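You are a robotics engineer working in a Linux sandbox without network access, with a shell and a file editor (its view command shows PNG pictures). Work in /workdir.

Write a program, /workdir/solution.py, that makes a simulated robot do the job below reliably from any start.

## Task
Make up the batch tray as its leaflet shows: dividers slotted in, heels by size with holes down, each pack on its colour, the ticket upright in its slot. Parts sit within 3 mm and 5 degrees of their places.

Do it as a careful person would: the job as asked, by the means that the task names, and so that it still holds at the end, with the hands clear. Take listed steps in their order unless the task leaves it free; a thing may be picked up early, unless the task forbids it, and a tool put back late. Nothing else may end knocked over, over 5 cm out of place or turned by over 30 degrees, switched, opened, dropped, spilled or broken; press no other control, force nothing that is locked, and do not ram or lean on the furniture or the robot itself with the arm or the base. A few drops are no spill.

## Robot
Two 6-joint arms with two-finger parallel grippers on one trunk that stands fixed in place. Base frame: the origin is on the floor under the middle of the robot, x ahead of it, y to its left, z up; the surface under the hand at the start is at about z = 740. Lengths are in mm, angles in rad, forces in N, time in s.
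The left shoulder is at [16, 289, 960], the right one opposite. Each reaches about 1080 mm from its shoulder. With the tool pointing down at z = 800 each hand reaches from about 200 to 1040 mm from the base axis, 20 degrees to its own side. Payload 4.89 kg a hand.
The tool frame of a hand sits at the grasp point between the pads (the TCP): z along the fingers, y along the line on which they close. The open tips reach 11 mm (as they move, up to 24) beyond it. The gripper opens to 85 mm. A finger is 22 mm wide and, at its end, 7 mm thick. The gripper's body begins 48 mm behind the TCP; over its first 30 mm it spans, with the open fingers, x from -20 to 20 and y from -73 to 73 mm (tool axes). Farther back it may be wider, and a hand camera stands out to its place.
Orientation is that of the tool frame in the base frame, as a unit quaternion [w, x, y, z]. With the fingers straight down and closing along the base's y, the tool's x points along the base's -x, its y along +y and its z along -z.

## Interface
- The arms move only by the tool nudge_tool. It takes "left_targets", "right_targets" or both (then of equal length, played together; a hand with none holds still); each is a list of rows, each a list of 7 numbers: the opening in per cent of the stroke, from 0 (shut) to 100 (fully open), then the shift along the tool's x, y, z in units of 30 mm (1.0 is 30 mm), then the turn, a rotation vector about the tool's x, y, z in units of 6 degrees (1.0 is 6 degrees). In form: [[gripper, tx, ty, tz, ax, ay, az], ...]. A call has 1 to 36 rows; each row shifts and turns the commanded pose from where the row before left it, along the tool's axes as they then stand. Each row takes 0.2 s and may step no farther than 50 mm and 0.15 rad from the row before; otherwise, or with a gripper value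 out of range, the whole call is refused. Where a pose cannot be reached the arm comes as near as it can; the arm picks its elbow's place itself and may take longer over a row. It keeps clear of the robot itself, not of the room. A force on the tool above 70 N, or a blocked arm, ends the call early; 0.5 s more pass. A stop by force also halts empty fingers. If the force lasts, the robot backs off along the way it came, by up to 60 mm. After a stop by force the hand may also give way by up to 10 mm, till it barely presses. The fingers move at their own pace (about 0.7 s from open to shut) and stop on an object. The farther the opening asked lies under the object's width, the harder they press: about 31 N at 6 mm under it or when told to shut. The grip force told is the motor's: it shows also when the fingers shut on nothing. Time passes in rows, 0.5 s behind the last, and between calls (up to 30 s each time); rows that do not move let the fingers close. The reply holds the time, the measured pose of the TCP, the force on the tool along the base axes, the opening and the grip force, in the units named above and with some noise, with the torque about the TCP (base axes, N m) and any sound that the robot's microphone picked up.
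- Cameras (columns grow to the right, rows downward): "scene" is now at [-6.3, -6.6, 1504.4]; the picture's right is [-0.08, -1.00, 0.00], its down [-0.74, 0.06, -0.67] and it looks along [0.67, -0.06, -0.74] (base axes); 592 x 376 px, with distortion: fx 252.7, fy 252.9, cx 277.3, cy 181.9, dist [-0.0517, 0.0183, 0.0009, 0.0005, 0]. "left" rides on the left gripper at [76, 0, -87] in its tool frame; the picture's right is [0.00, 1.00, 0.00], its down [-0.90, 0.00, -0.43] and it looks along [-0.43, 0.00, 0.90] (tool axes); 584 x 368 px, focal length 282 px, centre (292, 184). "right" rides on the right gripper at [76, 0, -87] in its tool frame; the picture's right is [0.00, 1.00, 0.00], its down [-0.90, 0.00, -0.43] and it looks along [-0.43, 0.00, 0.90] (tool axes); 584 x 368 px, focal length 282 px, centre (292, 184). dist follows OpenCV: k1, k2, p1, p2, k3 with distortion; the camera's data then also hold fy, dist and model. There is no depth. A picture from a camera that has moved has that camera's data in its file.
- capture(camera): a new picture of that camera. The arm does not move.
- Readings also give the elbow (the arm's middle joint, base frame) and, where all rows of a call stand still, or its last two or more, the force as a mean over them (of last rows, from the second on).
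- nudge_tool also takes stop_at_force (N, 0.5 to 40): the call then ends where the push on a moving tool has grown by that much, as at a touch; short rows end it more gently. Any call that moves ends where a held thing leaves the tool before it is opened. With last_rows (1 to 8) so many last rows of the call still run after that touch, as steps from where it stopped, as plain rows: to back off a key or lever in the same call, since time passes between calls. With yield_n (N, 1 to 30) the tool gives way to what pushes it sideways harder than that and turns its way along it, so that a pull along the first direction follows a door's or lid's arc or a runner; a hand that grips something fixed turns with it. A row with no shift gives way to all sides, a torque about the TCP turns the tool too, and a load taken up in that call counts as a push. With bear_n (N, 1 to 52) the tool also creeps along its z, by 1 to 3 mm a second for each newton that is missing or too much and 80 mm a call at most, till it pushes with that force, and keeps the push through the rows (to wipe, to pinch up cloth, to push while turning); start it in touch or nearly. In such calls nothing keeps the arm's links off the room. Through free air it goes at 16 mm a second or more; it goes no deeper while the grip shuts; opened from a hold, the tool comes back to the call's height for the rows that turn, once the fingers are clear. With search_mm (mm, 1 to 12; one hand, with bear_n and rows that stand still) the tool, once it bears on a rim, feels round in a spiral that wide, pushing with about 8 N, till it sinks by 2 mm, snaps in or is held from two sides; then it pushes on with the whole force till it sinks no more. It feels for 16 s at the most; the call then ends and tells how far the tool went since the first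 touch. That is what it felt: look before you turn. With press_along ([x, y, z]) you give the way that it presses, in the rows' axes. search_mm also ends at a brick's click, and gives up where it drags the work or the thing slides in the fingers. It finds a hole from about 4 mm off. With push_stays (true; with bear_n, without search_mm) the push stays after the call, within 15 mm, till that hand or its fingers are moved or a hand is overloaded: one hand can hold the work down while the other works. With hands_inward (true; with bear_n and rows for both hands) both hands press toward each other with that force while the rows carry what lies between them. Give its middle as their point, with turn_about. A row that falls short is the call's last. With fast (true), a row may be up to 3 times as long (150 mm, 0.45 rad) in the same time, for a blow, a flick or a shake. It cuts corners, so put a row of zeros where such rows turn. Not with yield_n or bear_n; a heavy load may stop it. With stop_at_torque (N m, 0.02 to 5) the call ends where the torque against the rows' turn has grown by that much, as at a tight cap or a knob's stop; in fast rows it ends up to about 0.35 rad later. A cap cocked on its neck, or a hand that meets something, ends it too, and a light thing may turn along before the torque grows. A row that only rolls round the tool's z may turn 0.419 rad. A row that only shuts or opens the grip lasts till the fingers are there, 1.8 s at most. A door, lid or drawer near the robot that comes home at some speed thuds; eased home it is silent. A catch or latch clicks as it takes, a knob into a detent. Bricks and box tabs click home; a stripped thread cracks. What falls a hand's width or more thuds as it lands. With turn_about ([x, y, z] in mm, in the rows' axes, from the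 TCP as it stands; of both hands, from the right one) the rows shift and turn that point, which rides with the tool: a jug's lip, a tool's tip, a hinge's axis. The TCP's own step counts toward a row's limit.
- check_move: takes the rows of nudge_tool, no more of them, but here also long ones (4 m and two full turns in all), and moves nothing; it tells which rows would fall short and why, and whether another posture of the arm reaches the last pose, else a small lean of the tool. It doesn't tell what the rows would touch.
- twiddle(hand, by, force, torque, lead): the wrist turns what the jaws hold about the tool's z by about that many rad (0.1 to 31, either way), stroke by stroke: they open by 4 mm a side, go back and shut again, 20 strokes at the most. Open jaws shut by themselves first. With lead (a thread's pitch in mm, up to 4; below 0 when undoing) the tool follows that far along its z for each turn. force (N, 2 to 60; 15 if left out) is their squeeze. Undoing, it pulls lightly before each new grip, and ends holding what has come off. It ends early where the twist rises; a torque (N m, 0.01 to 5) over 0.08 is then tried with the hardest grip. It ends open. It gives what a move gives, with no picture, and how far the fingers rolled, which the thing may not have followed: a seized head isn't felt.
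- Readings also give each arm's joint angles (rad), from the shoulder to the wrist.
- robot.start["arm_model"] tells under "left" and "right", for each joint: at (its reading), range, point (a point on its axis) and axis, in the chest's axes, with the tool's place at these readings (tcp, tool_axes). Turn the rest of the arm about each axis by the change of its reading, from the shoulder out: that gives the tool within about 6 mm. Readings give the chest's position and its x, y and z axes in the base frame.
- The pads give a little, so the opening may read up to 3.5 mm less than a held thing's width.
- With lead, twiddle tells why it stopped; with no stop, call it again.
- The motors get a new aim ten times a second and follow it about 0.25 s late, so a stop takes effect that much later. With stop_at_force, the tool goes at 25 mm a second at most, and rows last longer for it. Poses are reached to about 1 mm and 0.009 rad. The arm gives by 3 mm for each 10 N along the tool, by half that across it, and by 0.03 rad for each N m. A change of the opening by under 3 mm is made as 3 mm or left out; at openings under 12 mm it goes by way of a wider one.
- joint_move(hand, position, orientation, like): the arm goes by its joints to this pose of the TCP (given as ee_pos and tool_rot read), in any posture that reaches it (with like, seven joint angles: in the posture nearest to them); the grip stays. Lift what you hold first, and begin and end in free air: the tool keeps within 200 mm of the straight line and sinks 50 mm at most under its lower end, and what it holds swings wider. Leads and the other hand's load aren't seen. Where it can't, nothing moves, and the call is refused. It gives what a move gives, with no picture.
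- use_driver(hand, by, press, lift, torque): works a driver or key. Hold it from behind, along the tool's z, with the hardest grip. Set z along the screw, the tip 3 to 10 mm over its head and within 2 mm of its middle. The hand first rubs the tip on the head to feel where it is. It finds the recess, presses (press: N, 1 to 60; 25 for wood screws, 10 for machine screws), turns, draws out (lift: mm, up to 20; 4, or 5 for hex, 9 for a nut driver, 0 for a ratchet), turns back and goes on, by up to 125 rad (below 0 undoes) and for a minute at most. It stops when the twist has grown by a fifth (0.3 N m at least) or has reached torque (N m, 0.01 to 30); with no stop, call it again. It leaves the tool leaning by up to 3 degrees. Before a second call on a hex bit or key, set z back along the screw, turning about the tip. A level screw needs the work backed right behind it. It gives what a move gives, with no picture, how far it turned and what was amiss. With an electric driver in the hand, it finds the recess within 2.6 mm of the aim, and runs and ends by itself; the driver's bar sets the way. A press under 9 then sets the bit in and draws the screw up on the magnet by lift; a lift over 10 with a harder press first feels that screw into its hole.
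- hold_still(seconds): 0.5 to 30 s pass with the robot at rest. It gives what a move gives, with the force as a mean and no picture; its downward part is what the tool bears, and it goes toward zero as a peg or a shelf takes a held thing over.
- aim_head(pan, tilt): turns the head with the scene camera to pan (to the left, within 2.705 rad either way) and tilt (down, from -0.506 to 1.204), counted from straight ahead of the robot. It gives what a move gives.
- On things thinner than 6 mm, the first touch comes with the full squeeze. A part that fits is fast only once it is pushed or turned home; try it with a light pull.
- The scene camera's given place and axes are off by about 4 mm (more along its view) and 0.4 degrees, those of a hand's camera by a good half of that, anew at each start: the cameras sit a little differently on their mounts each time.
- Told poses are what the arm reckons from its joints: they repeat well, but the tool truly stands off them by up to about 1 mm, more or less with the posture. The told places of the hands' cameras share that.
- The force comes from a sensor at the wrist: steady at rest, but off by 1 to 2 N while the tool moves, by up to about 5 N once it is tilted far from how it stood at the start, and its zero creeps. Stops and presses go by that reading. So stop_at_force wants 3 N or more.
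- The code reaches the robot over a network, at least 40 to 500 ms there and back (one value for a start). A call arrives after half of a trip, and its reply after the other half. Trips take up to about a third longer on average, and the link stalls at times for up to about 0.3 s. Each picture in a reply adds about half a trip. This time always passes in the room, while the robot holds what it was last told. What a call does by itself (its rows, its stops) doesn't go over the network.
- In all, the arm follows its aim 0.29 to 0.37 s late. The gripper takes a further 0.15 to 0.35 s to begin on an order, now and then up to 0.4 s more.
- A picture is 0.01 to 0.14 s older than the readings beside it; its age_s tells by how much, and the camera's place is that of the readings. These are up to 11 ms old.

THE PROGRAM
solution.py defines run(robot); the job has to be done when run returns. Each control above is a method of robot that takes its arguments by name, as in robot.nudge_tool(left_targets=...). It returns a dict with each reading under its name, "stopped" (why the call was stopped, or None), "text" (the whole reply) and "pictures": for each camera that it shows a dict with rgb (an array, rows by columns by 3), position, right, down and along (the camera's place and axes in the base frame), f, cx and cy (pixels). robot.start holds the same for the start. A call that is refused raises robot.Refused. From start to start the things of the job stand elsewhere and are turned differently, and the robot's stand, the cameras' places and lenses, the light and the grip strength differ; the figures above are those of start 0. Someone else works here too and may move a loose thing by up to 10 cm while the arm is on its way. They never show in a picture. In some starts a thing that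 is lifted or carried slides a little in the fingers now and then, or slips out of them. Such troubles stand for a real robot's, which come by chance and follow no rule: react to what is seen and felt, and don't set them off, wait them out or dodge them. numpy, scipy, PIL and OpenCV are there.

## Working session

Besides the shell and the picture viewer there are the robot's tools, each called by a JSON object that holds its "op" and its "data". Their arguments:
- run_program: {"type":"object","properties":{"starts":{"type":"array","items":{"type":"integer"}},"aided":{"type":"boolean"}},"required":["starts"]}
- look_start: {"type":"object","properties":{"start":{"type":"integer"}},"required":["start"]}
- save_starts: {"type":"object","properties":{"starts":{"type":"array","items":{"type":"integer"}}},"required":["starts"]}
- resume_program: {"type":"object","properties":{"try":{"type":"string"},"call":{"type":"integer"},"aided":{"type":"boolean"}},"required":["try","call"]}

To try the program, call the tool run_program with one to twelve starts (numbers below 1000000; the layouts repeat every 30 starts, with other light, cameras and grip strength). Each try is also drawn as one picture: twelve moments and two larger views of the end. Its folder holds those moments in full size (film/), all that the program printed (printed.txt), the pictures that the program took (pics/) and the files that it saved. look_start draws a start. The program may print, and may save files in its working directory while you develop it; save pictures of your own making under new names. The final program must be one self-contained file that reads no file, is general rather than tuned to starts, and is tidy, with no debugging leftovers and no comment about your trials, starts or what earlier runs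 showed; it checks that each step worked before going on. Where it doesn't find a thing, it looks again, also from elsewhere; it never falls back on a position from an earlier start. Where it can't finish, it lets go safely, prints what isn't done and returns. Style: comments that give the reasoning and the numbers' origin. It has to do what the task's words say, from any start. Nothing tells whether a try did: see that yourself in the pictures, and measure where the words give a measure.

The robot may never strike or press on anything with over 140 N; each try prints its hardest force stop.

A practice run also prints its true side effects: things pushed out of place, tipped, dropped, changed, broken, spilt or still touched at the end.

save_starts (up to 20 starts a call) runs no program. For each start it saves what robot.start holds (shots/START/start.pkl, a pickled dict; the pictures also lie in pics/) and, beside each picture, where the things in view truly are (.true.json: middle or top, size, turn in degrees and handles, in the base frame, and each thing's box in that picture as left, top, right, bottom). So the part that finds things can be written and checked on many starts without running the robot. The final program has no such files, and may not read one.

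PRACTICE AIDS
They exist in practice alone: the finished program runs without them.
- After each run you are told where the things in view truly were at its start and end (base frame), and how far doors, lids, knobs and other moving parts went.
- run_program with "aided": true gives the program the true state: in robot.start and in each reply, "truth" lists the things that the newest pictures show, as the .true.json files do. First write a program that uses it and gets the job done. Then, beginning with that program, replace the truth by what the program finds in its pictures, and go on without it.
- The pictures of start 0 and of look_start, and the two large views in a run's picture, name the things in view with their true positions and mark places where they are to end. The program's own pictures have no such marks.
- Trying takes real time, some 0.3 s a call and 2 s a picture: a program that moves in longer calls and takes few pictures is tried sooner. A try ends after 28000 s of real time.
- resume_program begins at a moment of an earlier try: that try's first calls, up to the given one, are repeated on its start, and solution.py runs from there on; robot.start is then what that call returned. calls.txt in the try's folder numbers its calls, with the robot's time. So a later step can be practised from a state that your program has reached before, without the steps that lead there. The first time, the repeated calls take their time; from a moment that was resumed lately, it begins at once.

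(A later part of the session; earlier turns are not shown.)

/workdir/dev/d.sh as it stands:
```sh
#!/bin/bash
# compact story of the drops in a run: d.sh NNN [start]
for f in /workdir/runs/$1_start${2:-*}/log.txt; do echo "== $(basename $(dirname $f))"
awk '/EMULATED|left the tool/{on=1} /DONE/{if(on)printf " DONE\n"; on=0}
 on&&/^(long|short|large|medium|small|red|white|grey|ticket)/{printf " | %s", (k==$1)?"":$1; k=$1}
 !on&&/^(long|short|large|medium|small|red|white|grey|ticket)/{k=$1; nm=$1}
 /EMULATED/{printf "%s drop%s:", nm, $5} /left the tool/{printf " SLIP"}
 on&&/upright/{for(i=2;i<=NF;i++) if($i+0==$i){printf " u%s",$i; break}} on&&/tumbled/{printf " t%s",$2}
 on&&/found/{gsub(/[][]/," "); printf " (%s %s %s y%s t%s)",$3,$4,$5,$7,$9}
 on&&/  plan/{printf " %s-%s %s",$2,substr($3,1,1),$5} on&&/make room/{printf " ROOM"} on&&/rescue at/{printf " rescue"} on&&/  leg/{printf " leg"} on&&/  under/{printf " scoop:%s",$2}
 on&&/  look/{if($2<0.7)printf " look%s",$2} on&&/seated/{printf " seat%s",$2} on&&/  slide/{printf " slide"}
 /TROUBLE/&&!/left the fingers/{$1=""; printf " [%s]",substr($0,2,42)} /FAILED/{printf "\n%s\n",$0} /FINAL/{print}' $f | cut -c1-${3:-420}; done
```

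{"op": "run_program", "data": {"starts": [125,131,124,128], "aided": true}}

```text
start 125: the program ran to its end; ended at 839 s after 361 calls; force stops 0; side effects: none; picture: runs/026_start125/film.png
truly, at the start (base frame, mm): wooden batch tray middle [648.0, 52.0, 754.0], turned -89.0 degrees; small bare heel middle [544.0, -431.0, 748.0], turned 3.0 degrees; small bare heel middle [835.0, 435.0, 748.0], turned 142.0 degrees; banded pack of grey covers middle [642.0, -288.0, 751.0], turned -84.0 degrees; medium bare heel middle [519.0, 447.0, 749.0], turned 50.0 degrees; medium bare heel middle [640.0, -406.0, 749.0], turned 42.0 degrees; banded pack of white covers middle [771.0, -182.0, 751.0], turned 169.0 degrees; large bare heel middle [757.0, -351.0, 751.0], turned -59.0 degrees; large bare heel middle [659.0, 437.0, 751.0], turned -134.0 degrees; banded pack of red covers middle [877.0, -355.0, 751.0], turned -82.0 degrees; long divider middle [678.0, 350.0, 757.0], turned 5.0 degrees; short divider middle [684.0, 290.0, 757.0], turned 5.0 degrees; long divider middle [681.0, 320.0, 757.0], turned 5.0 degrees; short divider middle [687.0, 260.0, 757.0], turned 5.0 degrees; yellow batch ticket middle [846.0, 163.0, 775.0], turned -94.0 degrees; divider rack middle [682.0, 305.0, 747.0], turned -85.0 degrees
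truly, at the end (base frame, mm): wooden batch tray middle [647.0, 53.0, 754.0], turned -88.0 degrees; small bare heel middle [561.0, 88.0, 754.0], turned -88.0 degrees; small bare heel middle [559.0, 170.0, 754.0], turned -89.0 degrees; banded pack of grey covers middle [564.0, -32.0, 757.0], turned -89.0 degrees; medium bare heel middle [638.0, 171.0, 756.0], turned -89.0 degrees; medium bare heel middle [639.0, 89.0, 756.0], turned -89.0 degrees; banded pack of white covers middle [643.0, -31.0, 757.0], turned -90.0 degrees; large bare heel middle [718.0, 90.0, 757.0], turned -89.0 degrees; large bare heel middle [715.0, 172.0, 757.0], turned -91.0 degrees; banded pack of red covers middle [722.0, -26.0, 757.0], turned -89.0 degrees; long divider middle [680.0, 54.0, 757.0], turned -88.0 degrees; short divider middle [638.0, 130.0, 757.0], turned 2.0 degrees; long divider middle [601.0, 52.0, 757.0], turned -88.0 degrees; short divider middle [640.0, 49.0, 757.0], turned 2.0 degrees; yellow batch ticket middle [774.0, -27.0, 779.0], turned 92.0 degrees; star nut middle [513.0, -650.0, 749.0], turned -90.0 degrees
Trying again, as the part has left the fingers.
Trying again, as the fallen ticket is not where it should be.
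The tray is made up, and every part was seen in its place.

start 131: the program ran to its end; ended at 1020 s after 460 calls; force stops 0; side effects: none; picture: runs/026_start131/film.png
truly, at the start (base frame, mm): wooden batch tray middle [644.0, 65.0, 754.0], turned -90.0 degrees; small bare heel middle [518.0, -321.0, 748.0], turned -115.0 degrees; small bare heel middle [807.0, 414.0, 748.0], turned 22.0 degrees; banded pack of grey covers middle [553.0, -193.0, 751.0], turned 38.0 degrees; medium bare heel middle [573.0, 463.0, 749.0], turned 12.0 degrees; medium bare heel middle [524.0, -418.0, 749.0], turned -53.0 degrees; banded pack of white covers middle [870.0, -255.0, 751.0], turned 103.0 degrees; large bare heel middle [807.0, -398.0, 751.0], turned 40.0 degrees; large bare heel middle [666.0, 448.0, 751.0], turned 40.0 degrees; banded pack of red covers middle [713.0, -210.0, 751.0], turned -77.0 degrees; long divider middle [655.0, 350.0, 757.0], turned 0.0 degrees; short divider middle [655.0, 290.0, 757.0], turned 0.0 degrees; long divider middle [655.0, 320.0, 757.0], turned 0.0 degrees; short divider middle [655.0, 260.0, 757.0], turned 0.0 degrees; yellow batch ticket middle [826.0, 112.0, 775.0], turned -74.0 degrees; feed plate middle [610.0, -510.0, 761.0], turned 0.0 degrees
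truly, at the end (base frame, mm): wooden batch tray middle [643.0, 68.0, 754.0], turned -89.0 degrees; small bare heel middle [557.0, 104.0, 754.0], turned -90.0 degrees; small bare heel middle [557.0, 186.0, 754.0], turned -89.0 degrees; banded pack of grey covers middle [557.0, -15.0, 757.0], turned -89.0 degrees; medium bare heel middle [635.0, 187.0, 756.0], turned -92.0 degrees; medium bare heel middle [635.0, 104.0, 756.0], turned -88.0 degrees; banded pack of white covers middle [638.0, -14.0, 757.0], turned -90.0 degrees; large bare heel middle [714.0, 105.0, 757.0], turned -89.0 degrees; large bare heel middle [714.0, 188.0, 757.0], turned -87.0 degrees; banded pack of red covers middle [714.0, -13.0, 757.0], turned -90.0 degrees; long divider middle [675.0, 68.0, 757.0], turned -89.0 degrees; short divider middle [636.0, 146.0, 757.0], turned 1.0 degrees; long divider middle [597.0, 67.0, 757.0], turned -89.0 degrees; short divider middle [636.0, 64.0, 757.0], turned 1.0 degrees; yellow batch ticket middle [782.0, 85.0, 755.0], turned -89.0 degrees; star nut middle [513.0, -650.0, 749.0], turned -90.0 degrees
The long divider did not go in and is put aside.
Trying again, as the part has left the fingers.
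Stopped, as the ticket would not go into its place. Not done: ticket.

start 124: the program ran to its end; ended at 965 s after 455 calls; force stops 0; side effects: none; picture: runs/026_start124/film.png
truly, at the start (base frame, mm): wooden batch tray middle [657.0, -60.0, 754.0], turned -90.0 degrees; small bare heel middle [555.0, -516.0, 748.0], turned -100.0 degrees; small bare heel middle [849.0, 308.0, 748.0], turned -7.0 degrees; banded pack of grey covers middle [517.0, -400.0, 751.0], turned 105.0 degrees; medium bare heel middle [525.0, 355.0, 749.0], turned 112.0 degrees; medium bare heel middle [633.0, -514.0, 749.0], turned 130.0 degrees; banded pack of white covers middle [806.0, -289.0, 751.0], turned 15.0 degrees; large bare heel middle [743.0, -409.0, 751.0], turned 91.0 degrees; large bare heel middle [657.0, 343.0, 751.0], turned -134.0 degrees; banded pack of red covers middle [643.0, -321.0, 751.0], turned -65.0 degrees; long divider middle [683.0, 256.0, 757.0], turned 3.0 degrees; short divider middle [686.0, 196.0, 757.0], turned 3.0 degrees; long divider middle [685.0, 226.0, 757.0], turned 3.0 degrees; short divider middle [688.0, 166.0, 757.0], turned 3.0 degrees; yellow batch ticket middle [844.0, -52.0, 775.0], turned -59.0 degrees; divider rack middle [686.0, 211.0, 747.0], turned -87.0 degrees
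truly, at the end (base frame, mm): wooden batch tray middle [656.0, -59.0, 754.0], turned -90.0 degrees; small bare heel middle [570.0, -23.0, 754.0], turned -90.0 degrees; small bare heel middle [571.0, 60.0, 754.0], turned -90.0 degrees; banded pack of grey covers middle [571.0, -140.0, 757.0], turned -91.0 degrees; medium bare heel middle [649.0, 60.0, 756.0], turned -89.0 degrees; medium bare heel middle [649.0, -22.0, 756.0], turned -90.0 degrees; banded pack of white covers middle [649.0, -141.0, 757.0], turned -90.0 degrees; large bare heel middle [726.0, -22.0, 757.0], turned -93.0 degrees; large bare heel middle [725.0, 59.0, 757.0], turned -89.0 degrees; banded pack of red covers middle [726.0, -141.0, 757.0], turned -90.0 degrees; long divider middle [688.0, -59.0, 757.0], turned -90.0 degrees; short divider middle [649.0, 19.0, 757.0], turned 0.0 degrees; long divider middle [610.0, -59.0, 757.0], turned -90.0 degrees; short divider middle [649.0, -63.0, 757.0], turned 0.0 degrees; yellow batch ticket middle [799.0, -86.0, 757.0], turned -71.0 degrees; address label middle [703.0, 485.0, 815.0], turned -90.0 degrees
Trying again, as the part has left the fingers.
Stopped, as the ticket would not go into its place. Not done: ticket.

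start 128: the program ran to its end; ended at 969 s after 459 calls; force stops 0; side effects: none; picture: runs/026_start128/film.png
truly, at the start (base frame, mm): wooden batch tray middle [743.0, 56.0, 754.0], turned -87.0 degrees; small bare heel middle [620.0, -400.0, 748.0], turned -51.0 degrees; small bare heel middle [1016.0, 476.0, 748.0], turned -95.0 degrees; banded pack of grey covers middle [630.0, -228.0, 751.0], turned 9.0 degrees; medium bare heel middle [619.0, 509.0, 749.0], turned -33.0 degrees; medium bare heel middle [725.0, -365.0, 749.0], turned -80.0 degrees; banded pack of white covers middle [877.0, -210.0, 751.0], turned -32.0 degrees; large bare heel middle [822.0, -375.0, 751.0], turned 76.0 degrees; large bare heel middle [781.0, 434.0, 751.0], turned -84.0 degrees; banded pack of red covers middle [750.0, -232.0, 751.0], turned -86.0 degrees; long divider middle [749.0, 352.0, 757.0], turned 1.0 degrees; short divider middle [750.0, 292.0, 757.0], turned 1.0 degrees; long divider middle [749.0, 322.0, 757.0], turned 1.0 degrees; short divider middle [751.0, 262.0, 757.0], turned 1.0 degrees; yellow batch ticket middle [928.0, 36.0, 775.0], turned -96.0 degrees; divider rack middle [750.0, 307.0, 747.0], turned -89.0 degrees
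truly, at the end (base frame, mm): wooden batch tray middle [742.0, 58.0, 754.0], turned -86.0 degrees; small bare heel middle [654.0, 89.0, 754.0], turned -86.0 degrees; small bare heel middle [649.0, 171.0, 754.0], turned -86.0 degrees; banded pack of grey covers middle [662.0, -29.0, 757.0], turned -86.0 degrees; medium bare heel middle [727.0, 176.0, 756.0], turned -86.0 degrees; medium bare heel middle [732.0, 95.0, 756.0], turned -86.0 degrees; banded pack of white covers middle [741.0, -24.0, 757.0], turned -87.0 degrees; large bare heel middle [811.0, 100.0, 757.0], turned -86.0 degrees; large bare heel middle [805.0, 180.0, 757.0], turned -87.0 degrees; banded pack of red covers middle [820.0, -19.0, 757.0], turned -86.0 degrees; long divider middle [774.0, 60.0, 757.0], turned -86.0 degrees; short divider middle [730.0, 135.0, 757.0], turned 4.0 degrees; long divider middle [696.0, 54.0, 757.0], turned -86.0 degrees; short divider middle [735.0, 53.0, 757.0], turned 4.0 degrees; yellow batch ticket middle [900.0, 97.0, 745.0], turned -92.0 degrees; star nut middle [613.0, -650.0, 749.0], turned -90.0 degrees
Trying again, as the fingers did not get hold of the small heel.
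Trying again, as the part has left the fingers.
Stopped, as the ticket would not go into its place. Not done: ticket.
```

```bash
cd /workdir && for s in 125 131 124 128; do echo == $s; awk '/EMULATED/{on=1} on' runs/026_start$s/log.txt | grep -v picture | cut -c1-170 | head -34; done
```

```text
== 125
  EMULATED DROP at row 2
TROUBLE the part has left the fingers
  upright ticket 0.53 [767.76  50.52 747.99  -0.    -0.   -90.16]
  tumbled 0.93 [822.9   86.95 741.03  68.64 -70.48 -71.58]
  found TRUE-est [ 1.1 -0.1  0.4] yaw -0.7 tilt 90
ticket t=629.5 at [822.9   86.95 741.03  68.64 -70.48 -71.58] off [-110.81   52.38  -10.97   89.82   -2.53   -3.71]
  rescue at [ 462.14 -180.    740.      0.      0.    -89.99] right 3.0305864002669356 [ -0.     0.    63.32   0.   180.     0.  ]
  leg left 2.5 [795.42  88.05 740.    -0.    -0.   -92.27] -> [823.13  72.05 740.    -0.    -0.   -92.27]
  look 0.81 [-0.14  0.12 -0.58] TRUE unseen
  #281 t=648.4 stopped: stopped in row 11 (left hand): the force on the tool changed by as much as was asked; the commanded pose now lies on the row's line, as far along 
  slide: left 3.5 [-0.38  0.76  0.3  -0.24 -0.22  0.01] [-4.7, 3.2, 8.9]
  look 1.0 [-0.97 -0.03  0.11] TRUE unseen
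  leg left 7.1 [823.15  73.01 740.    -0.    -0.   -92.16] -> [ 823.15 -130.99  740.     -0.     -0.    -92.16]
  look 1.0 [ 0.1  -0.04  0.2 ] TRUE unseen
  #291 t=665.2 stopped: stopped in row 12 (left hand): the force on the tool changed by as much as was asked; the commanded pose now lies on the row's line, as far along 
  slide: left 3.7 [-1.8   2.19  1.37 -0.37 -0.46  0.07] [-1.1, 4.8, 9.6]
  look 1.0 [-13.31   2.58   0.75] TRUE unseen
  leg right 7.0 [ 826.23 -117.78  740.     -0.     -0.    -91.41] -> [ 657.7  -259.2   740.     -0.     -0.    -91.41]
  look 1.0 [ 0.45 -0.9  -0.1 ] TRUE unseen
  #302 t=694.0 stopped: stopped in row 11 (right hand): the force on the tool changed by as much as was asked; the commanded pose now lies on the row's line, as far along
  slide: left 2.6 [-1.31  0.52  0.53 -0.08 -0.35  0.23] [1.8, 3.3, 9.3]
  look 0.34 [ 9.25 10.64 -5.83] TRUE unseen
TROUBLE the fallen ticket is not where it should be
  upright ticket 0.36 [ 653.98 -244.11  748.17    0.      0.    -74.25]
  tumbled 0.97 [ 699.26 -248.11  742.89   65.21  -78.31  -76.95]
  found TRUE-est [ 0.  -1.2 -0.7] yaw 0.0 tilt 90
ticket t=718.7 at [ 699.26 -248.11  742.89   65.21  -78.31  -76.95] off [220.42 -81.18  -9.11  91.16  -9.69 -10.39]
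  rescue at [ 462.14 -180.    740.      0.      0.    -89.99] right 3.0305864002669356 [ -0.     0.    63.32   0.   180.     0.  ]
  leg right 1.9 [ 672.31 -242.84  740.     -0.     -0.   -101.03] -> [ 462.14 -180.    740.      0.      0.    -89.99]
  look 1.0 [-0.13  0.56 -0.03] TRUE unseen
  #320 t=736.1 stopped: stopped in row 12 (right hand): the force on the tool changed by as much as was asked; the commanded pose now lies on the row's line, as far along
  slide: left 2.9 [-2.23 -0.6   0.19  0.22 -0.35  0.05] [2.7, 0.2, 8.0]
  look 0.95 [ 1.3   4.01 -0.25] TRUE unseen
  leg right 1.4 [ 466.15 -181.29  740.     -0.     -0.    -90.24] -> [ 462.14 -180.    740.      0.      0.    -89.99]
== 131
  EMULATED DROP at row 4
  #266 t=579.1 stopped: None ['heard: thud']
TROUBLE the part has left the fingers
  upright ticket 0.48 [764.42 -13.83 752.05  -0.    -0.   -91.8 ]
  tumbled 0.98 [805.76  92.38 743.13  52.47 -41.04 -76.4 ]
  found TRUE-est [0.4 0.5 0.3] yaw -0.1 tilt 60
ticket t=592.9 at [805.76  92.38 743.13  52.47 -41.04 -76.4 ] off [-106.01   38.61   -8.87   60.71    7.14    3.82]
  rescue at [ 462.55 -179.98  740.      0.      0.    -89.89] right 3.014451320239685 [ -0.     0.    63.32   0.   180.     0.  ]
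  leg left 7.1 [781.51  88.47 755.54 -20.79  24.07 -79.93] -> [801.51  53.83 755.54 -20.79  24.07 -79.93]
  look 0.98 [ 0.03 -1.61 -0.34] TRUE unseen
  #279 t=610.8 stopped: stopped in row 10 (left hand): the force on the tool changed by as much as was asked; the commanded pose now lies on the row's line, as far along 
  slide: left 2.9 [ 0.52  1.42  2.74 -0.27 -0.18 -0.12] [-2.0, 0.7, 4.1]
  upright ticket 0.49 [759.9   78.74 747.99   0.     0.   -85.63]
  tumbled 0.99 [805.71  93.32 743.05  51.7  -41.32 -76.91]
  found TRUE-est [-0.2 -0.5 -0.3] yaw -0.5 tilt 60
ticket t=631.5 at [805.71  93.32 743.05  51.7  -41.32 -76.91] off [-106.95   38.57   -8.95   60.32    6.45    3.43]
  rescue at [ 462.55 -179.98  740.      0.      0.    -89.89] right 3.014451320239685 [ -0.     0.    63.32   0.   180.     0.  ]
  leg left 4.9 [781.51  89.76 755.65 -21.3   24.26 -80.59] -> [795.19  52.17 755.65 -21.3   24.26 -80.59]
  look 0.92 [ 0.02 -0.01 -0.21] TRUE unseen
  #296 t=649.3 stopped: stopped in row 11 (left hand): the force on the tool changed by as much as was asked; the commanded pose now lies on the row's line, as far along 
  slide: left 3.2 [ 0.07  0.69  3.25 -0.1   0.23 -0.21] [-0.4, 0.5, 4.2]
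  upright ticket 0.59 [758.55  77.95 748.01   0.     0.   -85.35]
  tumbled 0.99 [805.46  91.13 741.9   49.24 -42.31 -77.96]
  found TRUE-est [-0.4  0.1 -0. ] yaw 0.2 tilt 58
ticket t=670.4 at [805.46  91.13 741.9   49.24 -42.31 -77.96] off [-104.77   38.3   -10.1    59.25    4.21    2.76]
  rescue at [ 462.55 -179.98  740.      0.      0.    -89.89] right 3.014451320239685 [ -0.     0.    63.32   0.   180.     0.  ]
  leg left 4.9 [781.42  88.61 755.04 -23.1   24.42 -82.39] -> [795.1   51.02 755.04 -23.1   24.42 -82.39]
  look 0.93 [-0.08 -0.53 -0.04] TRUE unseen
  #313 t=687.8 stopped: stopped in row 11 (left hand): the force on the tool changed by as much as was asked; the commanded pose now lies on the row's line, as far along 
  slide: left 3.4 [ 0.85  1.59  3.28 -0.02 -0.06  0.09] [-1.1, 1.6, 4.2]
  upright ticket 0.62 [764.56  -9.22 752.02   0.     0.   -89.05]
  tumbled 0.98 [805.    88.95 740.51  45.93 -43.16 -79.11]
  found TRUE-est [0.7 0.7 0.3] yaw -0.0 tilt 56
ticket t=708.0 at [805.    88.95 740.51  45.93 -43.16 -79.11] off [-102.59   37.82  -11.49   57.52    1.52    2.13]
== 124
  EMULATED DROP at row 6
  #261 SHORT ['right hand out of reach, approached as far as the arm can: row 12 (row 12: joint 3 at its end (1 is at the shoulder); short by 4.0 mm and 0.07 rad)']
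TROUBLE the part has left the fingers
  upright ticket 0.4 [771.41 -40.75 748.14   0.     0.   -89.27]
  tumbled 0.96 [820.81 -64.48 743.12  51.16 -33.18 -64.22]
  found TRUE-est [ 0.2 -0.4 -1.1] yaw 0.5 tilt 56
ticket t=551.4 at [820.81 -64.48 743.12  51.16 -33.18 -64.22] off [-75.05  40.42  -8.88  56.48  11.89  17.55]
  rescue at [ 462.62 -299.99  740.     -0.     -0.   -134.96] right 6.540845768544187 [  18.     -0.     63.32 -180.      0.      0.  ]
  leg right 11.5 [798.76 -73.24 757.07 -27.25  21.33 -66.94] -> [ 820.76 -111.34  757.07  -27.25   21.33  -66.94]
  look 0.94 [-1.24 -1.08 -0.28] TRUE unseen
  #274 t=567.8 stopped: stopped in row 12 (right hand): the force on the tool changed by as much as was asked; the commanded pose now lies on the row's line, as far along
  slide: left 2.8 [ 2.76  1.15  3.56 -0.26  0.04 -0.2 ] [0.3, 1.3, 4.0]
  upright ticket 0.49 [ 776.08 -122.48  748.09   -0.     -0.    -93.05]
  tumbled 0.93 [820.87 -67.   741.41  48.84 -34.17 -65.24]
  found TRUE-est [ 0.6  0.5 -0.3] yaw 0.0 tilt 54
ticket t=588.5 at [820.87 -67.   741.41  48.84 -34.17 -65.24] off [-72.53  40.47 -10.59  55.48   9.67  16.9 ]
  rescue at [ 462.62 -299.99  740.     -0.     -0.   -134.96] right 6.540845768544187 [  18.     -0.     63.32 -180.      0.      0.  ]
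  leg right 11.4 [798.81 -74.74 755.92 -29.06  21.46 -68.66] -> [ 814.81 -102.46  755.92  -29.06   21.46  -68.66]
  look 0.94 [ 0.38 -5.44  0.07] TRUE unseen
  #291 t=606.1 stopped: stopped in row 11 (right hand): the force on the tool changed by as much as was asked; the commanded pose now lies on the row's line, as far along
  slide: left 2.0 [1.81 0.96 1.05 0.22 0.07 0.14] [-0.6, 0.6, 3.8]
  upright ticket 0.49 [ 775.22 -126.67  748.14   -0.     -0.    -93.71]
  tumbled 0.97 [822.4  -71.93 741.67  49.64 -36.35 -67.02]
  found TRUE-est [ 0.5  0.1 -0.8] yaw 0.4 tilt 56
ticket t=625.8 at [822.4  -71.93 741.67  49.64 -36.35 -67.02] off [-67.59  41.98 -10.33  57.19   8.7   14.65]
  rescue at [ 462.62 -299.99  740.     -0.     -0.   -134.96] right 6.540845768544187 [  18.     -0.     63.32 -180.      0.      0.  ]
  leg right 11.4 [799.66 -78.84 755.53 -27.4   21.12 -71.18] -> [ 817.66 -110.02  755.53  -27.4    21.12  -71.18]
  look 0.93 [ 0.35 -4.31  0.07] TRUE unseen
  #308 t=642.9 stopped: stopped in row 12 (right hand): the force on the tool changed by as much as was asked; the commanded pose now lies on the row's line, as far along
  slide: left 2.3 [ 1.43  0.98  2.83 -0.04  0.04 -0.22] [-1.3, -0.1, 3.6]
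  upright ticket 0.44 [ 788.47  -86.68  748.05   -0.     -0.   -103.61]
  tumbled 0.93 [821.87 -74.93 741.46  48.91 -35.74 -66.75]
  found TRUE-est [ 0.6  0.1 -1.1] yaw -0.0 tilt 55
ticket t=663.4 at [821.87 -74.93 741.46  48.91 -35.74 -66.75] off [-64.59  41.43 -10.54  56.35   8.63  15.17]
== 128
  EMULATED DROP at row 0
TROUBLE the part has left the fingers
  upright ticket 0.38 [870.79 -16.23 752.1    0.     0.   -86.82]
  tumbled 0.91 [919.02  58.57 761.35  62.56 -77.94 -37.17]
  found TRUE-est [-0.5  1.8  1.1] yaw -0.0 tilt 96
ticket t=566.4 at [919.02  58.57 761.35  62.56 -77.94 -37.17] off [-71.37  51.21   9.35  97.74 -14.02  26.78]
  rescue at [562.64 419.99 740.    -0.    -0.   -90.03] right 6.954139998269456 [  18.     -0.     63.32 -180.      0.      0.  ]
  leg left 13.3 [892.74  51.73 756.89 -11.21 -27.1  -76.5 ] -> [892.74  95.73 756.89 -11.21 -27.1  -76.5 ]
  look 0.85 [ 0.22 -0.79  0.11] TRUE unseen
  slide: left 0.7 [-0.33 -1.06  4.44  0.09 -0.06  0.07] [0.4, -0.8, 2.6]
  upright ticket 0.4 [867.54 -14.63 752.01   0.     0.   -87.29]
  tumbled 0.9 [918.48  55.46 756.63  56.   -75.24 -44.3 ]
  found TRUE-est [-0.5 -0.1  0.2] yaw 0.2 tilt 89
ticket t=603.7 at [918.48  55.46 756.63  56.   -75.24 -44.3 ] off [-68.3   50.45   4.63  90.   -16.29  22.7 ]
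  rescue at [562.64 419.99 740.    -0.    -0.   -90.03] right 6.954139998269456 [  18.     -0.     63.32 -180.      0.      0.  ]
  leg left 2.8 [891.32  51.16 755.4  -17.17 -20.88 -80.65] -> [898.96  94.49 755.4  -17.17 -20.88 -80.65]
  look 0.91 [-0.51 -0.76  0.11] TRUE unseen
  slide: left 0.9 [ 0.12  0.72  1.69  0.11 -0.04 -0.21] [-0.8, -1.7, 3.2]
  upright ticket 0.43 [867.95 -12.92 752.06   0.     0.   -87.09]
  tumbled 0.87 [917.33  54.57 755.84  54.25 -77.21 -47.59]
  found TRUE-est [-0.7 -0.2  0.9] yaw -0.0 tilt 90
ticket t=639.9 at [917.33  54.57 755.84  54.25 -77.21 -47.59] off [-67.49  49.25   3.84  89.37 -18.71  19.3 ]
  rescue at [562.64 419.99 740.    -0.    -0.   -90.03] right 6.954139998269456 [  18.     -0.     63.32 -180.      0.      0.  ]
  leg left 2.9 [889.96  52.06 754.58 -17.48 -20.03 -84.4 ] -> [897.6   95.39 754.58 -17.48 -20.03 -84.4 ]
  look 0.89 [-0.36 -0.78  0.3 ] TRUE unseen
  slide: left 0.4 [ 1.19 -0.52  1.15  0.29  0.13 -0.1 ] [-1.7, -2.1, 4.7]
  upright ticket 0.43 [783.44 134.12 748.28  -0.    -0.   -93.78]
  tumbled 0.85 [917.48  54.73 755.89  54.21 -77.53 -48.03]
  found TRUE-est [-1.3  0.1  1. ] yaw 0.5 tilt 90
ticket t=675.8 at [917.48  54.73 755.89  54.21 -77.53 -48.03] off [-67.64  49.41   3.89  89.45 -18.94  18.79]
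  rescue at [562.64 419.99 740.    -0.    -0.   -90.03] right 6.954139998269456 [  18.     -0.     63.32 -180.      0.      0.  ]
  leg left 2.9 [890.09  52.44 754.55 -17.31 -19.95 -84.89] -> [897.73  95.77 754.55 -17.31 -19.95 -84.89]
  look 0.88 [-0.57 -0.99  0.55] TRUE unseen
  slide: left 0.8 [ 0.8  -0.81  1.32  0.    0.   -0.25] [-1.1, -2.3, 4.7]
```

```bash
cd /workdir && cat dev/pic.py; bash dev/d.sh 023 136; bash dev/d.sh 023 137; grep -n "no way" -B8 runs/023_start136/log.txt | head -24 | cut -c1-150;  grep -n "no way" -B8 runs/023_start137/log.txt | head -12 | cut -c1-150; grep -n picture runs/026_start128/log.txt | tail -50 | head -8; grep -n EMUL -A4 runs/026_start1{28,31}/log.txt
```

```text
exec(open('/workdir/dev/lib.py').read())
# usage: pic.py out scale run:call run:call ...
out,sc=sys.argv[1],float(sys.argv[2]); ims=[]; cache={}
for a in sys.argv[3:]:
    r,k=a.split(':'); r=glob.glob(f'/workdir/runs/{r}')[0]
    V=cache.setdefault(r,None) or loadrun(r); cache[r]=V
    v=V[int(k)] if int(k)>0 else list(V.values())[int(k)]
    im=cv2.resize(np.ascontiguousarray(v.rgb[...,::-1]),None,fx=sc,fy=sc,interpolation=cv2.INTER_CUBIC)
    cv2.putText(im,a+' '+v.hand,(3,14),0,.5,(0,255,0),1); ims.append(im)
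n=2 if len(ims)<=4 else 3
n=min(n,len(ims))
while len(ims)%n: ims.append(ims[0]*0)
cv2.imwrite(out,np.vstack([np.hstack(ims[i:i+n]) for i in range(0,len(ims),n)]))
== 023_start136
long drop0: u0.84 (0. 1. 0. y-0.1 t0) |  Plan-l 4.9 seat-0.1 DONE
long drop1: u0.61 t0.95 (-0.2 -2.2 0.8 y0.1 t59) |  [there is no way to take the long divider] u0.63 t0.82 (0.1 -2.1 1. y0.1 t59) |  [there is no way to take the long divider] u0.64 t0.82 (-0.6 -2.7 1. y0.1 t59) |  [there is no way to take the long divider] u0.54 t0.81 (-0.2 -2.9 1.1 y0.1 t59) |  [there is no way to take the long divider] u0.63 t0.81 (-0. -2.7 0.8 y0.1 t59) |  [there is no way to take the long divide
FAILED the long divider would not go into its place
== 023_start137
long drop3: u0.61 t0.87 (0.4 1. 0.4 y-0.3 t59) |  [there is no way to take the long divider] u0.64 t0.85 (0.4 1.4 0.2 y-0.3 t59) |  [there is no way to take the long divider] u0.66 t0.84 (0.5 1.3 0.2 y-0.3 t59) |  [there is no way to take the long divider] u0.66 t0.84 (0.4 1.2 0.3 y-0.3 t59) |  [there is no way to take the long divider] u0.65 t0.84 (0.4 1.8 -0. y-0.3 t59) |  [there is no way to take the long divider]
FAILED the long divider would not go into its place
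64-TROUBLE the part has left the fingers
65-  #62 picture left
66-  #64 picture left
67-  #66 picture left
68-  upright long divider 0.61 [713.83 204.99 746.     0.     0.     4.92]
69-  tumbled 0.95 [746.04 244.78 746.79 -69.5   -3.01   4.28]
70-  found TRUE-est [-0.2 -2.2  0.8] yaw 0.1 tilt 59
71-long divider t=174.6 at [746.04 244.78 746.79 -69.5   -3.01   4.28] off [-252.57  102.14    0.79  -52.88  -55.75   80.25]
72:TROUBLE there is no way to take the long divider
73-  #68 picture left
74-  #70 picture left
75-  #72 picture left
76-  upright long divider 0.63 [713.55 204.79 746.     0.     0.     4.91]
77-  tumbled 0.82 [745.82 244.51 746.95 -70.07  -3.07   4.26]
78-  found TRUE-est [ 0.1 -2.1  1. ] yaw 0.1 tilt 59
79-long divider t=212.8 at [745.82 244.51 746.95 -70.07  -3.07   4.26] off [-252.31  101.91    0.95  -53.28  -56.22   80.03]
80:TROUBLE there is no way to take the long divider
81-  #74 picture left
82-  #76 picture left
83-  #78 picture left
84-  upright long divider 0.64 [713.47 204.98 746.     0.     0.     4.89]
85-  tumbled 0.82 [746.52 244.71 746.35 -70.07  -3.12   4.23]
86-  found TRUE-est [-0.6 -2.7  1. ] yaw 0.1 tilt 59
87-long divider t=250.0 at [746.52 244.71 746.35 -70.07  -3.12   4.23] off [-252.49  102.63    0.35  -53.23  -56.26   80.  ]
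33-TROUBLE the part has left the fingers
34-  #32 picture left
35-  #34 picture left
36-  #36 picture left
37-  upright long divider 0.61 [642.74 284.41 746.     0.     0.    -1.7 ]
38-  tumbled 0.87 [681.3  257.66 748.17 -60.14   0.96  -1.47]
39-  found TRUE-est [0.4 1.  0.4] yaw -0.3 tilt 59
40-long divider t=95.6 at [681.3  257.66 748.17 -60.14   0.96  -1.47] off [ 12.84 148.62   2.17 -60.13   1.66  -2.68]
41:TROUBLE there is no way to take the long divider
42-  #38 picture left
43-  #40 picture left
44-  #42 picture left
250:  #252 picture right
254:  #258 picture right
260:  #260 picture right
266:  #267 picture right
267:  #269 picture right
268:  #271 picture right
275:  #275 picture left
278:  #284 picture left
runs/026_start128/log.txt:264:  EMULATED DROP at row 0
runs/026_start128/log.txt-265-TROUBLE the part has left the fingers
runs/026_start128/log.txt-266-  #267 picture right
runs/026_start128/log.txt-267-  #269 picture right
runs/026_start128/log.txt-268-  #271 picture right
--
runs/026_start131/log.txt:264:  EMULATED DROP at row 4
runs/026_start131/log.txt-265-  #266 t=579.1 stopped: None ['heard: thud']
runs/026_start131/log.txt-266-TROUBLE the part has left the fingers
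runs/026_start131/log.txt-267-  #268 picture left
runs/026_start131/log.txt-268-  #270 picture left
```

```bash
cd /workdir && cat src/3_vision.py
```

```text
# ----------------------------------------------------------------------------------- vision

def tip_reach(opening):
    """How far the finger tips stand beyond the TCP: they swing on 57.5 mm links."""
    return np.sqrt(57.5 ** 2 - (opening / 2 - 5.5) ** 2) - 33.0


def finger_bodies(opening):
    """Convex pieces of both fingers in the tool frame: pad, its backing and the linkage."""
    y, tip = opening / 2, tip_reach(opening)
    finger = [corners((-11, 11), (y, y + 7), (tip - 38, tip)),
              np.r_[corners((-8, 8), (y + 7,), (tip - 42, tip - 5)), corners((-8, 8), (y + 13.5,), (tip - 42, tip - 9))],
              np.r_[corners((-15, 15), (y, y + 33), (tip - 41,)), corners((-20, 20), (7, 70), (-72,))]]
    return finger + [piece * (1, -1, 1) for piece in finger]


HAND_BODIES = [np.r_[corners((-20, 20), (-20, 20), (-48,)), corners((-56, 42), (-72, 72), (-80, -95)),
                     corners((-56, 56), (-56, 56), (-300,))],
               corners((40, 100), (-24, 24), (-80, -130))]


class View:
    """A hand camera's picture, with its place and the parts of it that hands and loads hide."""

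    def __init__(self, hand, picture, mount):
        axes = np.column_stack([picture["right"], picture["down"], picture["along"]])
        self.told = frame(picture["position"], Rotation.from_matrix(axes).as_rotvec())
        self.hand, self.mount = hand, mount
        self.f = picture["f"]
        # The given centre counts from the picture's corner, the arrays from the first pixel's middle.
        self.centre = np.array([picture["cx"], picture["cy"]]) - 0.5
        self.image = cv2.GaussianBlur(np.asarray(picture["rgb"], np.float32), (0, 0), 0.6)
        self.free = np.zeros(self.image.shape[:2], np.uint8)
        self.free[3:-3, 3:-3] = 1
        # Most of a picture is plain, so the median step between pixels tells the grain.
        self.grain = 1.0 + 2.0 * np.median(np.abs(self.image[:, 2:] - self.image[:, :-2]))

    @property
    def pose(self):
        return self.told @ frame(self.mount[:3], self.mount[3:])

    def project(self, points):
        local = apply(inverse(self.pose), points)
        return local[..., :2] / np.maximum(local[..., 2:], 5.0) * self.f + self.centre, local

    def rays(self, pixels):
        """For each pixel, the step along its ray that goes 1 mm deeper into the picture."""
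        level = (pixels - self.centre) / self.f
        return np.concatenate([level, np.ones_like(level[..., :1])], -1) @ self.pose[:3, :3].T

    def paint(self, mask, points, value, margin):
        pixels, local = self.project(points)
        if local[:, 2].max() > 20:
            hull = cv2.convexHull(np.round(pixels).astype(np.int32))
            cv2.fillConvexPoly(mask, hull, value)
            cv2.polylines(mask, [hull], True, value, 2 * margin)

    def hide(self, points, margin=3):
        self.paint(self.free, points, 0, margin)

    def sample(self, pixels, source=None):
        pixels = pixels.astype(np.float32)
        return cv2.remap(self.image if source is None else source, pixels[..., 0], pixels[..., 1],
                         cv2.INTER_LINEAR)

    def shows(self, points):
        return self.sample(self.project(points)[0][None], self.free)[0] > 0

    def colours(self, points):
        pixels = self.project(points)[0][None]
        return self.sample(pixels)[0][self.sample(pixels, self.free)[0] > 0]

    def plan(self, grid):
        """The picture redrawn on a level grid of points, and where that is not hidden."""
        pixels, local = self.project(grid)
        cell = np.linalg.norm(grid[0, 1] - grid[0, 0]) * self.f / max(np.median(local[..., 2]), 50)
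        smooth = cv2.GaussianBlur(self.image, (0, 0), max(0.3, 0.4 * cell))
        return self.sample(pixels, smooth), self.sample(pixels, self.free) > 0


class Match:
    """Where a model's visible edges show in a picture, looking up to reach mm to either side.

    Per point: off, how far beside it the edge lies (px); clear, how plain that edge is (0 to 1);
    scale, the size of a millimetre (px); by_pose and by_mount, how the point moves across its edge
    with the thing's pose and with the camera's.
    """

    def __init__(self, view, model, pose, reach):
        points = apply(pose, model.points)
        pixels, local = view.project(points)
        tangent = view.project(points + model.tangents @ pose[:3, :3].T)[0] - pixels
        scale = view.f / np.maximum(local[:, 2], 5.0)
        length = np.linalg.norm(tangent, axis=1)
        self.seen = seen = (view.shows(points) & (length > 0.25 * scale)
                            & model.in_sight(apply(inverse(pose), view.pose[:3, 3])))
        self.reach, self.scale, self.kinds = reach, scale[seen], model.kinds[seen]
        local, tangent = local[seen], tangent[seen] / length[seen, None]
        normal = tangent[:, ::-1] * (1, -1)
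        self.off = self.clear = np.zeros(0)
        if seen.any():
            self.off, self.clear = self.search(view, pixels[seen], tangent, normal)
        in_camera = np.c_[normal, -np.sum(normal * local[:, :2], 1) / local[:, 2]] * self.scale[:, None]
        in_thing = in_camera @ view.pose[:3, :3].T @ pose[:3, :3]
        self.by_pose = np.c_[in_thing, np.cross(model.points[seen], in_thing)]
        self.by_mount = -np.c_[in_camera, np.cross(local, in_camera)]

    def search(self, view, pixels, tangent, normal):
        span = max(2.5, self.reach * np.median(self.scale))
        steps = np.arange(-np.ceil(2 * span) - 3, np.ceil(2 * span) + 4) / 2     # half pixels
        across = pixels[:, None] + normal[:, None] * steps[:, None]
        profile = sum(view.sample(across + k * tangent[:, None]) for k in (-1, 0, 1)) / 3
        # The colour that shows a step best counts: where red and green are burnt out, blue may not be.
        rise = profile[:, 5:-1] - profile[:, 1:-5]
        dip = (profile[:, 6:] + profile[:, :-6] - 2 * profile[:, 3:-3]).mean(2)
        kinds, steps = self.kinds[:, None], steps[3:-3]
        response = np.select([kinds == LINE, kinds == OUTLINE], [dip, np.abs(rise).max(2)], rise.max(2))

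        middle = response[:, 1:-1]
        peak = (middle >= response[:, :-2]) & (middle > response[:, 2:])
        peak &= view.sample(across[:, 4:-4], view.free) > 0
        merit = np.sqrt(np.maximum(middle, 0)) * peak * np.exp(-0.5 * (steps[1:-1] / span) ** 2)
        row, best = np.arange(len(merit)), merit.argmax(1) + 1
        before, top, after = (response[row, best + k] for k in (-1, 0, 1))
        off = steps[best] + 0.25 * (before - after) / np.minimum(before - 2 * top + after, -1e-6)
        found = merit.max(1) > 0
        return off * found, found * top ** 2 / (top ** 2 + (1.5 * view.grain) ** 2)

    def weights(self):
        """For least squares: a plain edge is good to half a pixel, and far ones are likely strays."""
        width = np.maximum(0.6, 0.5 * self.reach * self.scale)
        return (self.kinds != ABSENT) * self.clear / (1 + (self.off / width) ** 2) ** 2 / 0.5 ** 2


def agreement(views, model, pose, least=0.3):
    """The share of the visible edges that lie within 0.8 mm or 0.8 px; 0 if too few are in view."""
    hits, count, seen = 0.0, 0, False
    for view in views:
        match = Match(view, model, pose, 2.5)
        hit = match.clear * (np.abs(match.off) < 0.8 * np.maximum(1, match.scale))
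        hits += np.sum(np.where(match.kinds == ABSENT, -2, 1) * hit)
        count += np.sum(match.kinds != ABSENT)
        seen |= match.seen
    return float(hits / count) if np.mean(seen) >= least and count else 0.0


def gauss_newton(terms, spread, state):
    """One step for unknowns now at state, each expected within its spread of zero (0 holds it fast)."""
    matrix, pull = np.eye(len(spread)), -state / np.where(spread > 0, spread, np.inf)
    for match, slope in terms:
        slope, weights = slope * spread, match.weights()
        matrix += slope.T @ (slope * weights[:, None])
        pull += slope.T @ (weights * match.off)
    return np.linalg.solve(matrix, pull) * spread


LYING = (30, 30, 0, 0, 0, 0.5)      # a thing on level ground can only shift and turn
STANDING = (30, 30, 0, 0.05, 0, 0.5)        # the ticket may also lean by some 4 degrees in its stand
TUMBLED = (10, 10, 10, 0.3, 0.3, 0.3)


def fit(views, model, pose, spread=LYING, reaches=(5, 3, 2, 1, 1), least=0.3):
    """Move a model onto its edges in the pictures. Returns the agreement and the pose."""
    moved = np.zeros(6)
    for reach in reaches:
        matches = [Match(view, model, pose, reach) for view in views]
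        step = gauss_newton([(match, match.by_pose) for match in matches], np.array(spread, float), moved)
        pose, moved = pose @ frame(step[:3], step[3:]), moved + step
    return agreement(views, model, pose, least), pose


def best_fit(views, model, poses, **options):
    return max((fit(views, model, pose, **options) for pose in poses), key=lambda result: result[0],
               default=(0.0, None))


def calibrate(views, model, pose):
    """Correct both cameras' mounts on pictures of one thing from many sides. Returns its pose.

    The task gives a mount as off by some 2 mm, more along its view, and 0.25 degrees. The arm's own
    error, about 0.4 mm, differs with the posture, so each picture gets a small correction of its own.
    """
    mount, arm = (2, 2, 3.5, 0.005, 0.005, 0.005), (0.4, 0.4, 0.4, 0.0007, 0.0007, 0.0007)
    spread = np.concatenate([LYING, mount, mount] + [arm] * len(views))
    state = np.zeros((3 + len(views), 6))
    # While most edges are still matched to their neighbours, each round gains only a little.
    for reach in np.repeat((8, 6, 4, 3, 2, 1), 4):
        terms = []
        for index, view in enumerate(views):
            rows = [1 + HANDS.index(view.hand), 3 + index]
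            view.mount = state[rows].sum(0)
            match = Match(view, model, pose, reach)
            slope = np.zeros((len(match.off),) + state.shape)
            slope[:, 0], slope[:, rows] = match.by_pose, match.by_mount[:, None]
            terms.append((match, slope.reshape(-1, state.size)))
        step = gauss_newton(terms, spread, state.ravel()).reshape(-1, 6)
        pose, state = pose @ frame(step[0, :3], step[0, 3:]), state + step
    return pose, dict(zip(HANDS, state[1:3]))


def level_grid(centre, half, cell, z):
    xs, ys = (np.arange(c - h, c + h + cell / 2, cell) for c, h in zip(centre, np.broadcast_to(half, 2)))
    return np.stack(np.broadcast_arrays(xs[None], ys[:, None], float(z)), -1)


def edge_field(views, grid):
    """Direction of the edges on a level, as a doubled angle so that bright and dark sides count alike."""
    field, count = np.zeros(grid.shape[:2] + (2,), np.float32), np.zeros(grid.shape[:2], np.float32)
    for view in views:
        image, free = view.plan(grid)
        free = ndimage.binary_erosion(free)
        gx, gy = cv2.Sobel(image, -1, 1, 0) / 4, cv2.Sobel(image, -1, 0, 1) / 4
        energy = (gx * gx + gy * gy).sum(2) + 3 * (2.5 * view.grain) ** 2
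        field += np.stack([(gx * gx - gy * gy).sum(2), 2 * (gx * gy).sum(2)], -1) * (free / energy)[..., None]
        count += free
    return cv2.GaussianBlur(field / np.maximum(count, 1)[..., None], (0, 0), 0.7)


class Sweep:
    """Tries models at every place within half of centre, on the pictures' edges redrawn layer by layer."""

    LAYER, DIRECTIONS = 3.0, 12

    def __init__(self, views, centre, half, radius, cell=2.0):
        self.views, self.cell, self.border = views, cell, int(radius / cell) + 2
        self.grid = level_grid(centre, np.add(half, self.border * cell), cell, BENCH)
        self.centre, self.half, self.layers = centre, half, {}

    def covers(self, point):
        return bool(np.all(np.abs(point[:2] - self.centre[:2]) < self.half))

    def layer(self, index):
        """For each direction, how well an edge that way fits at each place of a layer."""
        if index not in self.layers:
            field = edge_field(self.views, self.grid + (0, 0, index * self.LAYER))
            angles = np.linspace(0, 2 * np.pi, self.DIRECTIONS, endpoint=False)
            self.layers[index] = [-field @ np.float32([np.cos(angle), np.sin(angle)]) for angle in angles]
        return self.layers[index]

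    def likeliest(self, model, stance, yaws, count, most_points=70):
        """The best places and yaws for a model at the height and tilt of stance, as (score, pose)."""
        # An edge that stands upright has no direction on a layer.
        some = np.flatnonzero(np.abs(model.tangents @ stance[2, :3]) < 0.9)
        some = some[::len(some) // most_points + 1]
        height, width = np.subtract(self.grid.shape[:2], 2 * self.border)
        best, best_yaw = np.full((height, width), -np.inf, np.float32), np.zeros((height, width))
        for yaw in yaws:
            pose = flat(0, 0, -BENCH, yaw) @ stance
            spots = np.round(apply(pose, model.points[some]) / (self.cell, self.cell, self.LAYER)).astype(int)
            tx, ty, _ = pose[:3, :3] @ model.tangents[some].T
            # Where there must be no edge, one counts against the place: half a turn of the doubled angle.
            turns = np.arctan2(ty, tx) / np.pi + (model.kinds[some] == ABSENT) / 2
            directions = np.round(turns * self.DIRECTIONS).astype(int) % self.DIRECTIONS
            score = np.zeros_like(best)
            for (x, y, z), direction in zip((spots + (self.border, self.border, 0)).tolist(), directions):
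                score += self.layer(z)[direction][y:y + height, x:x + width]
            best_yaw[score > best] = yaw
            np.maximum(score, best, out=best)
        rows, columns = np.nonzero(best == ndimage.maximum_filter(best, int(14 / self.cell) | 1))
        order = np.argsort(-best[rows, columns])[:count]
        return [(best[row, column] / len(spots),
                 flat(*self.grid[row + self.border, column + self.border, :2], 0, best_yaw[row, column]) @ stance)
                for row, column in zip(rows[order], columns[order])]


def yellowness(view):
    """Green over the mean of red and blue, against the picture's median, which tells the camera's colour cast.

    Bench, paper and steel come to 1, the tray's wood to 1.2 at most, and the ticket to 1.3 or more even in a glare.
    """
    red, green, blue = np.moveaxis(view.image + 5, 2, 0)
    ratio = green ** 2 / (red * blue)
    return np.where((red > 0.75 * green) & (view.free > 0), ratio / np.median(ratio[view.free > 0]), np.float32(1))


def yellow_spots(views, heights):
    """Where yellow patches no larger than the ticket lie, if their middles are at those heights over the bench."""
    spots = {}
    for view in views:
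        yellow = yellowness(view)
        for least in (1.25, 1.45):      # how yellow it looks depends on the light
            _, _, boxes, middles = cv2.connectedComponentsWithStats((yellow > least).astype(np.uint8))
            for (_, _, width, height, area), ray in zip(boxes[1:], view.rays(middles[1:])):
                for z in heights:
                    depth = (BENCH + z - view.pose[2, 3]) / min(ray[2], -1e-3)
                    pixel = depth / view.f
                    if 25 < max(width, height) * pixel < 110 and area * pixel ** 2 > 250:
                        spot = view.pose[:3, 3] + depth * ray
                        spots[tuple(np.round(spot / 7))] = spot
    return list(spots.values())


def yellow_cards(views, spots):
    """For each spot, how the ticket would best lie there to be yellow within its outline and not round it."""
    length, _, height = TICKET_SIZE
    ring = along(np.array([(-1, 0, -1), (1, 0, -1), (1, 0, 1), (-1, 0, 1), (-1, 0, -1)], float), 0.4)[0]
    points = np.r_[ring * (length / 2 - 5, 0, height / 2 - 5), ring * (length / 2 + 5, 0, height / 2 + 5)]
    turns = Rotation.from_euler("ZXY", list(itertools.product(range(0, 360, 15), range(0, 91, 15), range(0, 180, 15))),
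                                degrees=True)
    turned = np.einsum("tij,pj->tpi", turns.as_matrix(), points)
    masks, found = [np.clip((yellowness(view) - 1.1) / 0.25, 0, 1) for view in views], []
    for spot in spots:
        seen = np.mean([view.sample(view.project(turned + spot)[0], mask) for view, mask in zip(views, masks)], 0)
        scores = seen[:, :len(ring)].mean(1) - seen[:, len(ring):].mean(1)
        found += [(scores[k], frame(spot, turns[k].as_rotvec()) @ inverse(TICKET.middle))
                  for k in np.argsort(-scores)[:4] if scores[k] > 0.2]
    return found


def top_up(views, pose):
    """The ticket's pose, turned end for end if need be: its heading is printed near its top, and its foot is blank."""
    length, _, height = TICKET_SIZE
    band = corners(np.linspace(-0.35, 0.35, 30) * length, (0,), np.linspace(0.7, 0.86, 5) * height)

    def lettering(pose):
        """The plainest picture of the band counts, since a wall's edge may cross it in another."""
        seen = [view.colours(apply(pose, band)) for view in views]
        return min((np.abs(np.diff(colours.reshape(30, -1), axis=0)).mean() for colours in seen if len(colours) == len(band)),
                   default=0)

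    return max(pose, pose @ TICKET.middle @ pitched(np.pi) @ inverse(TICKET.middle), key=lettering)
```

```bash
cd /workdir && python3 dev/pic.py /tmp/a.png 0.9 026_start128:267 026_start128:271 026_start131:268 026_start131:272 023_start136:62 023_start137:36
```

```text
(no output)
```

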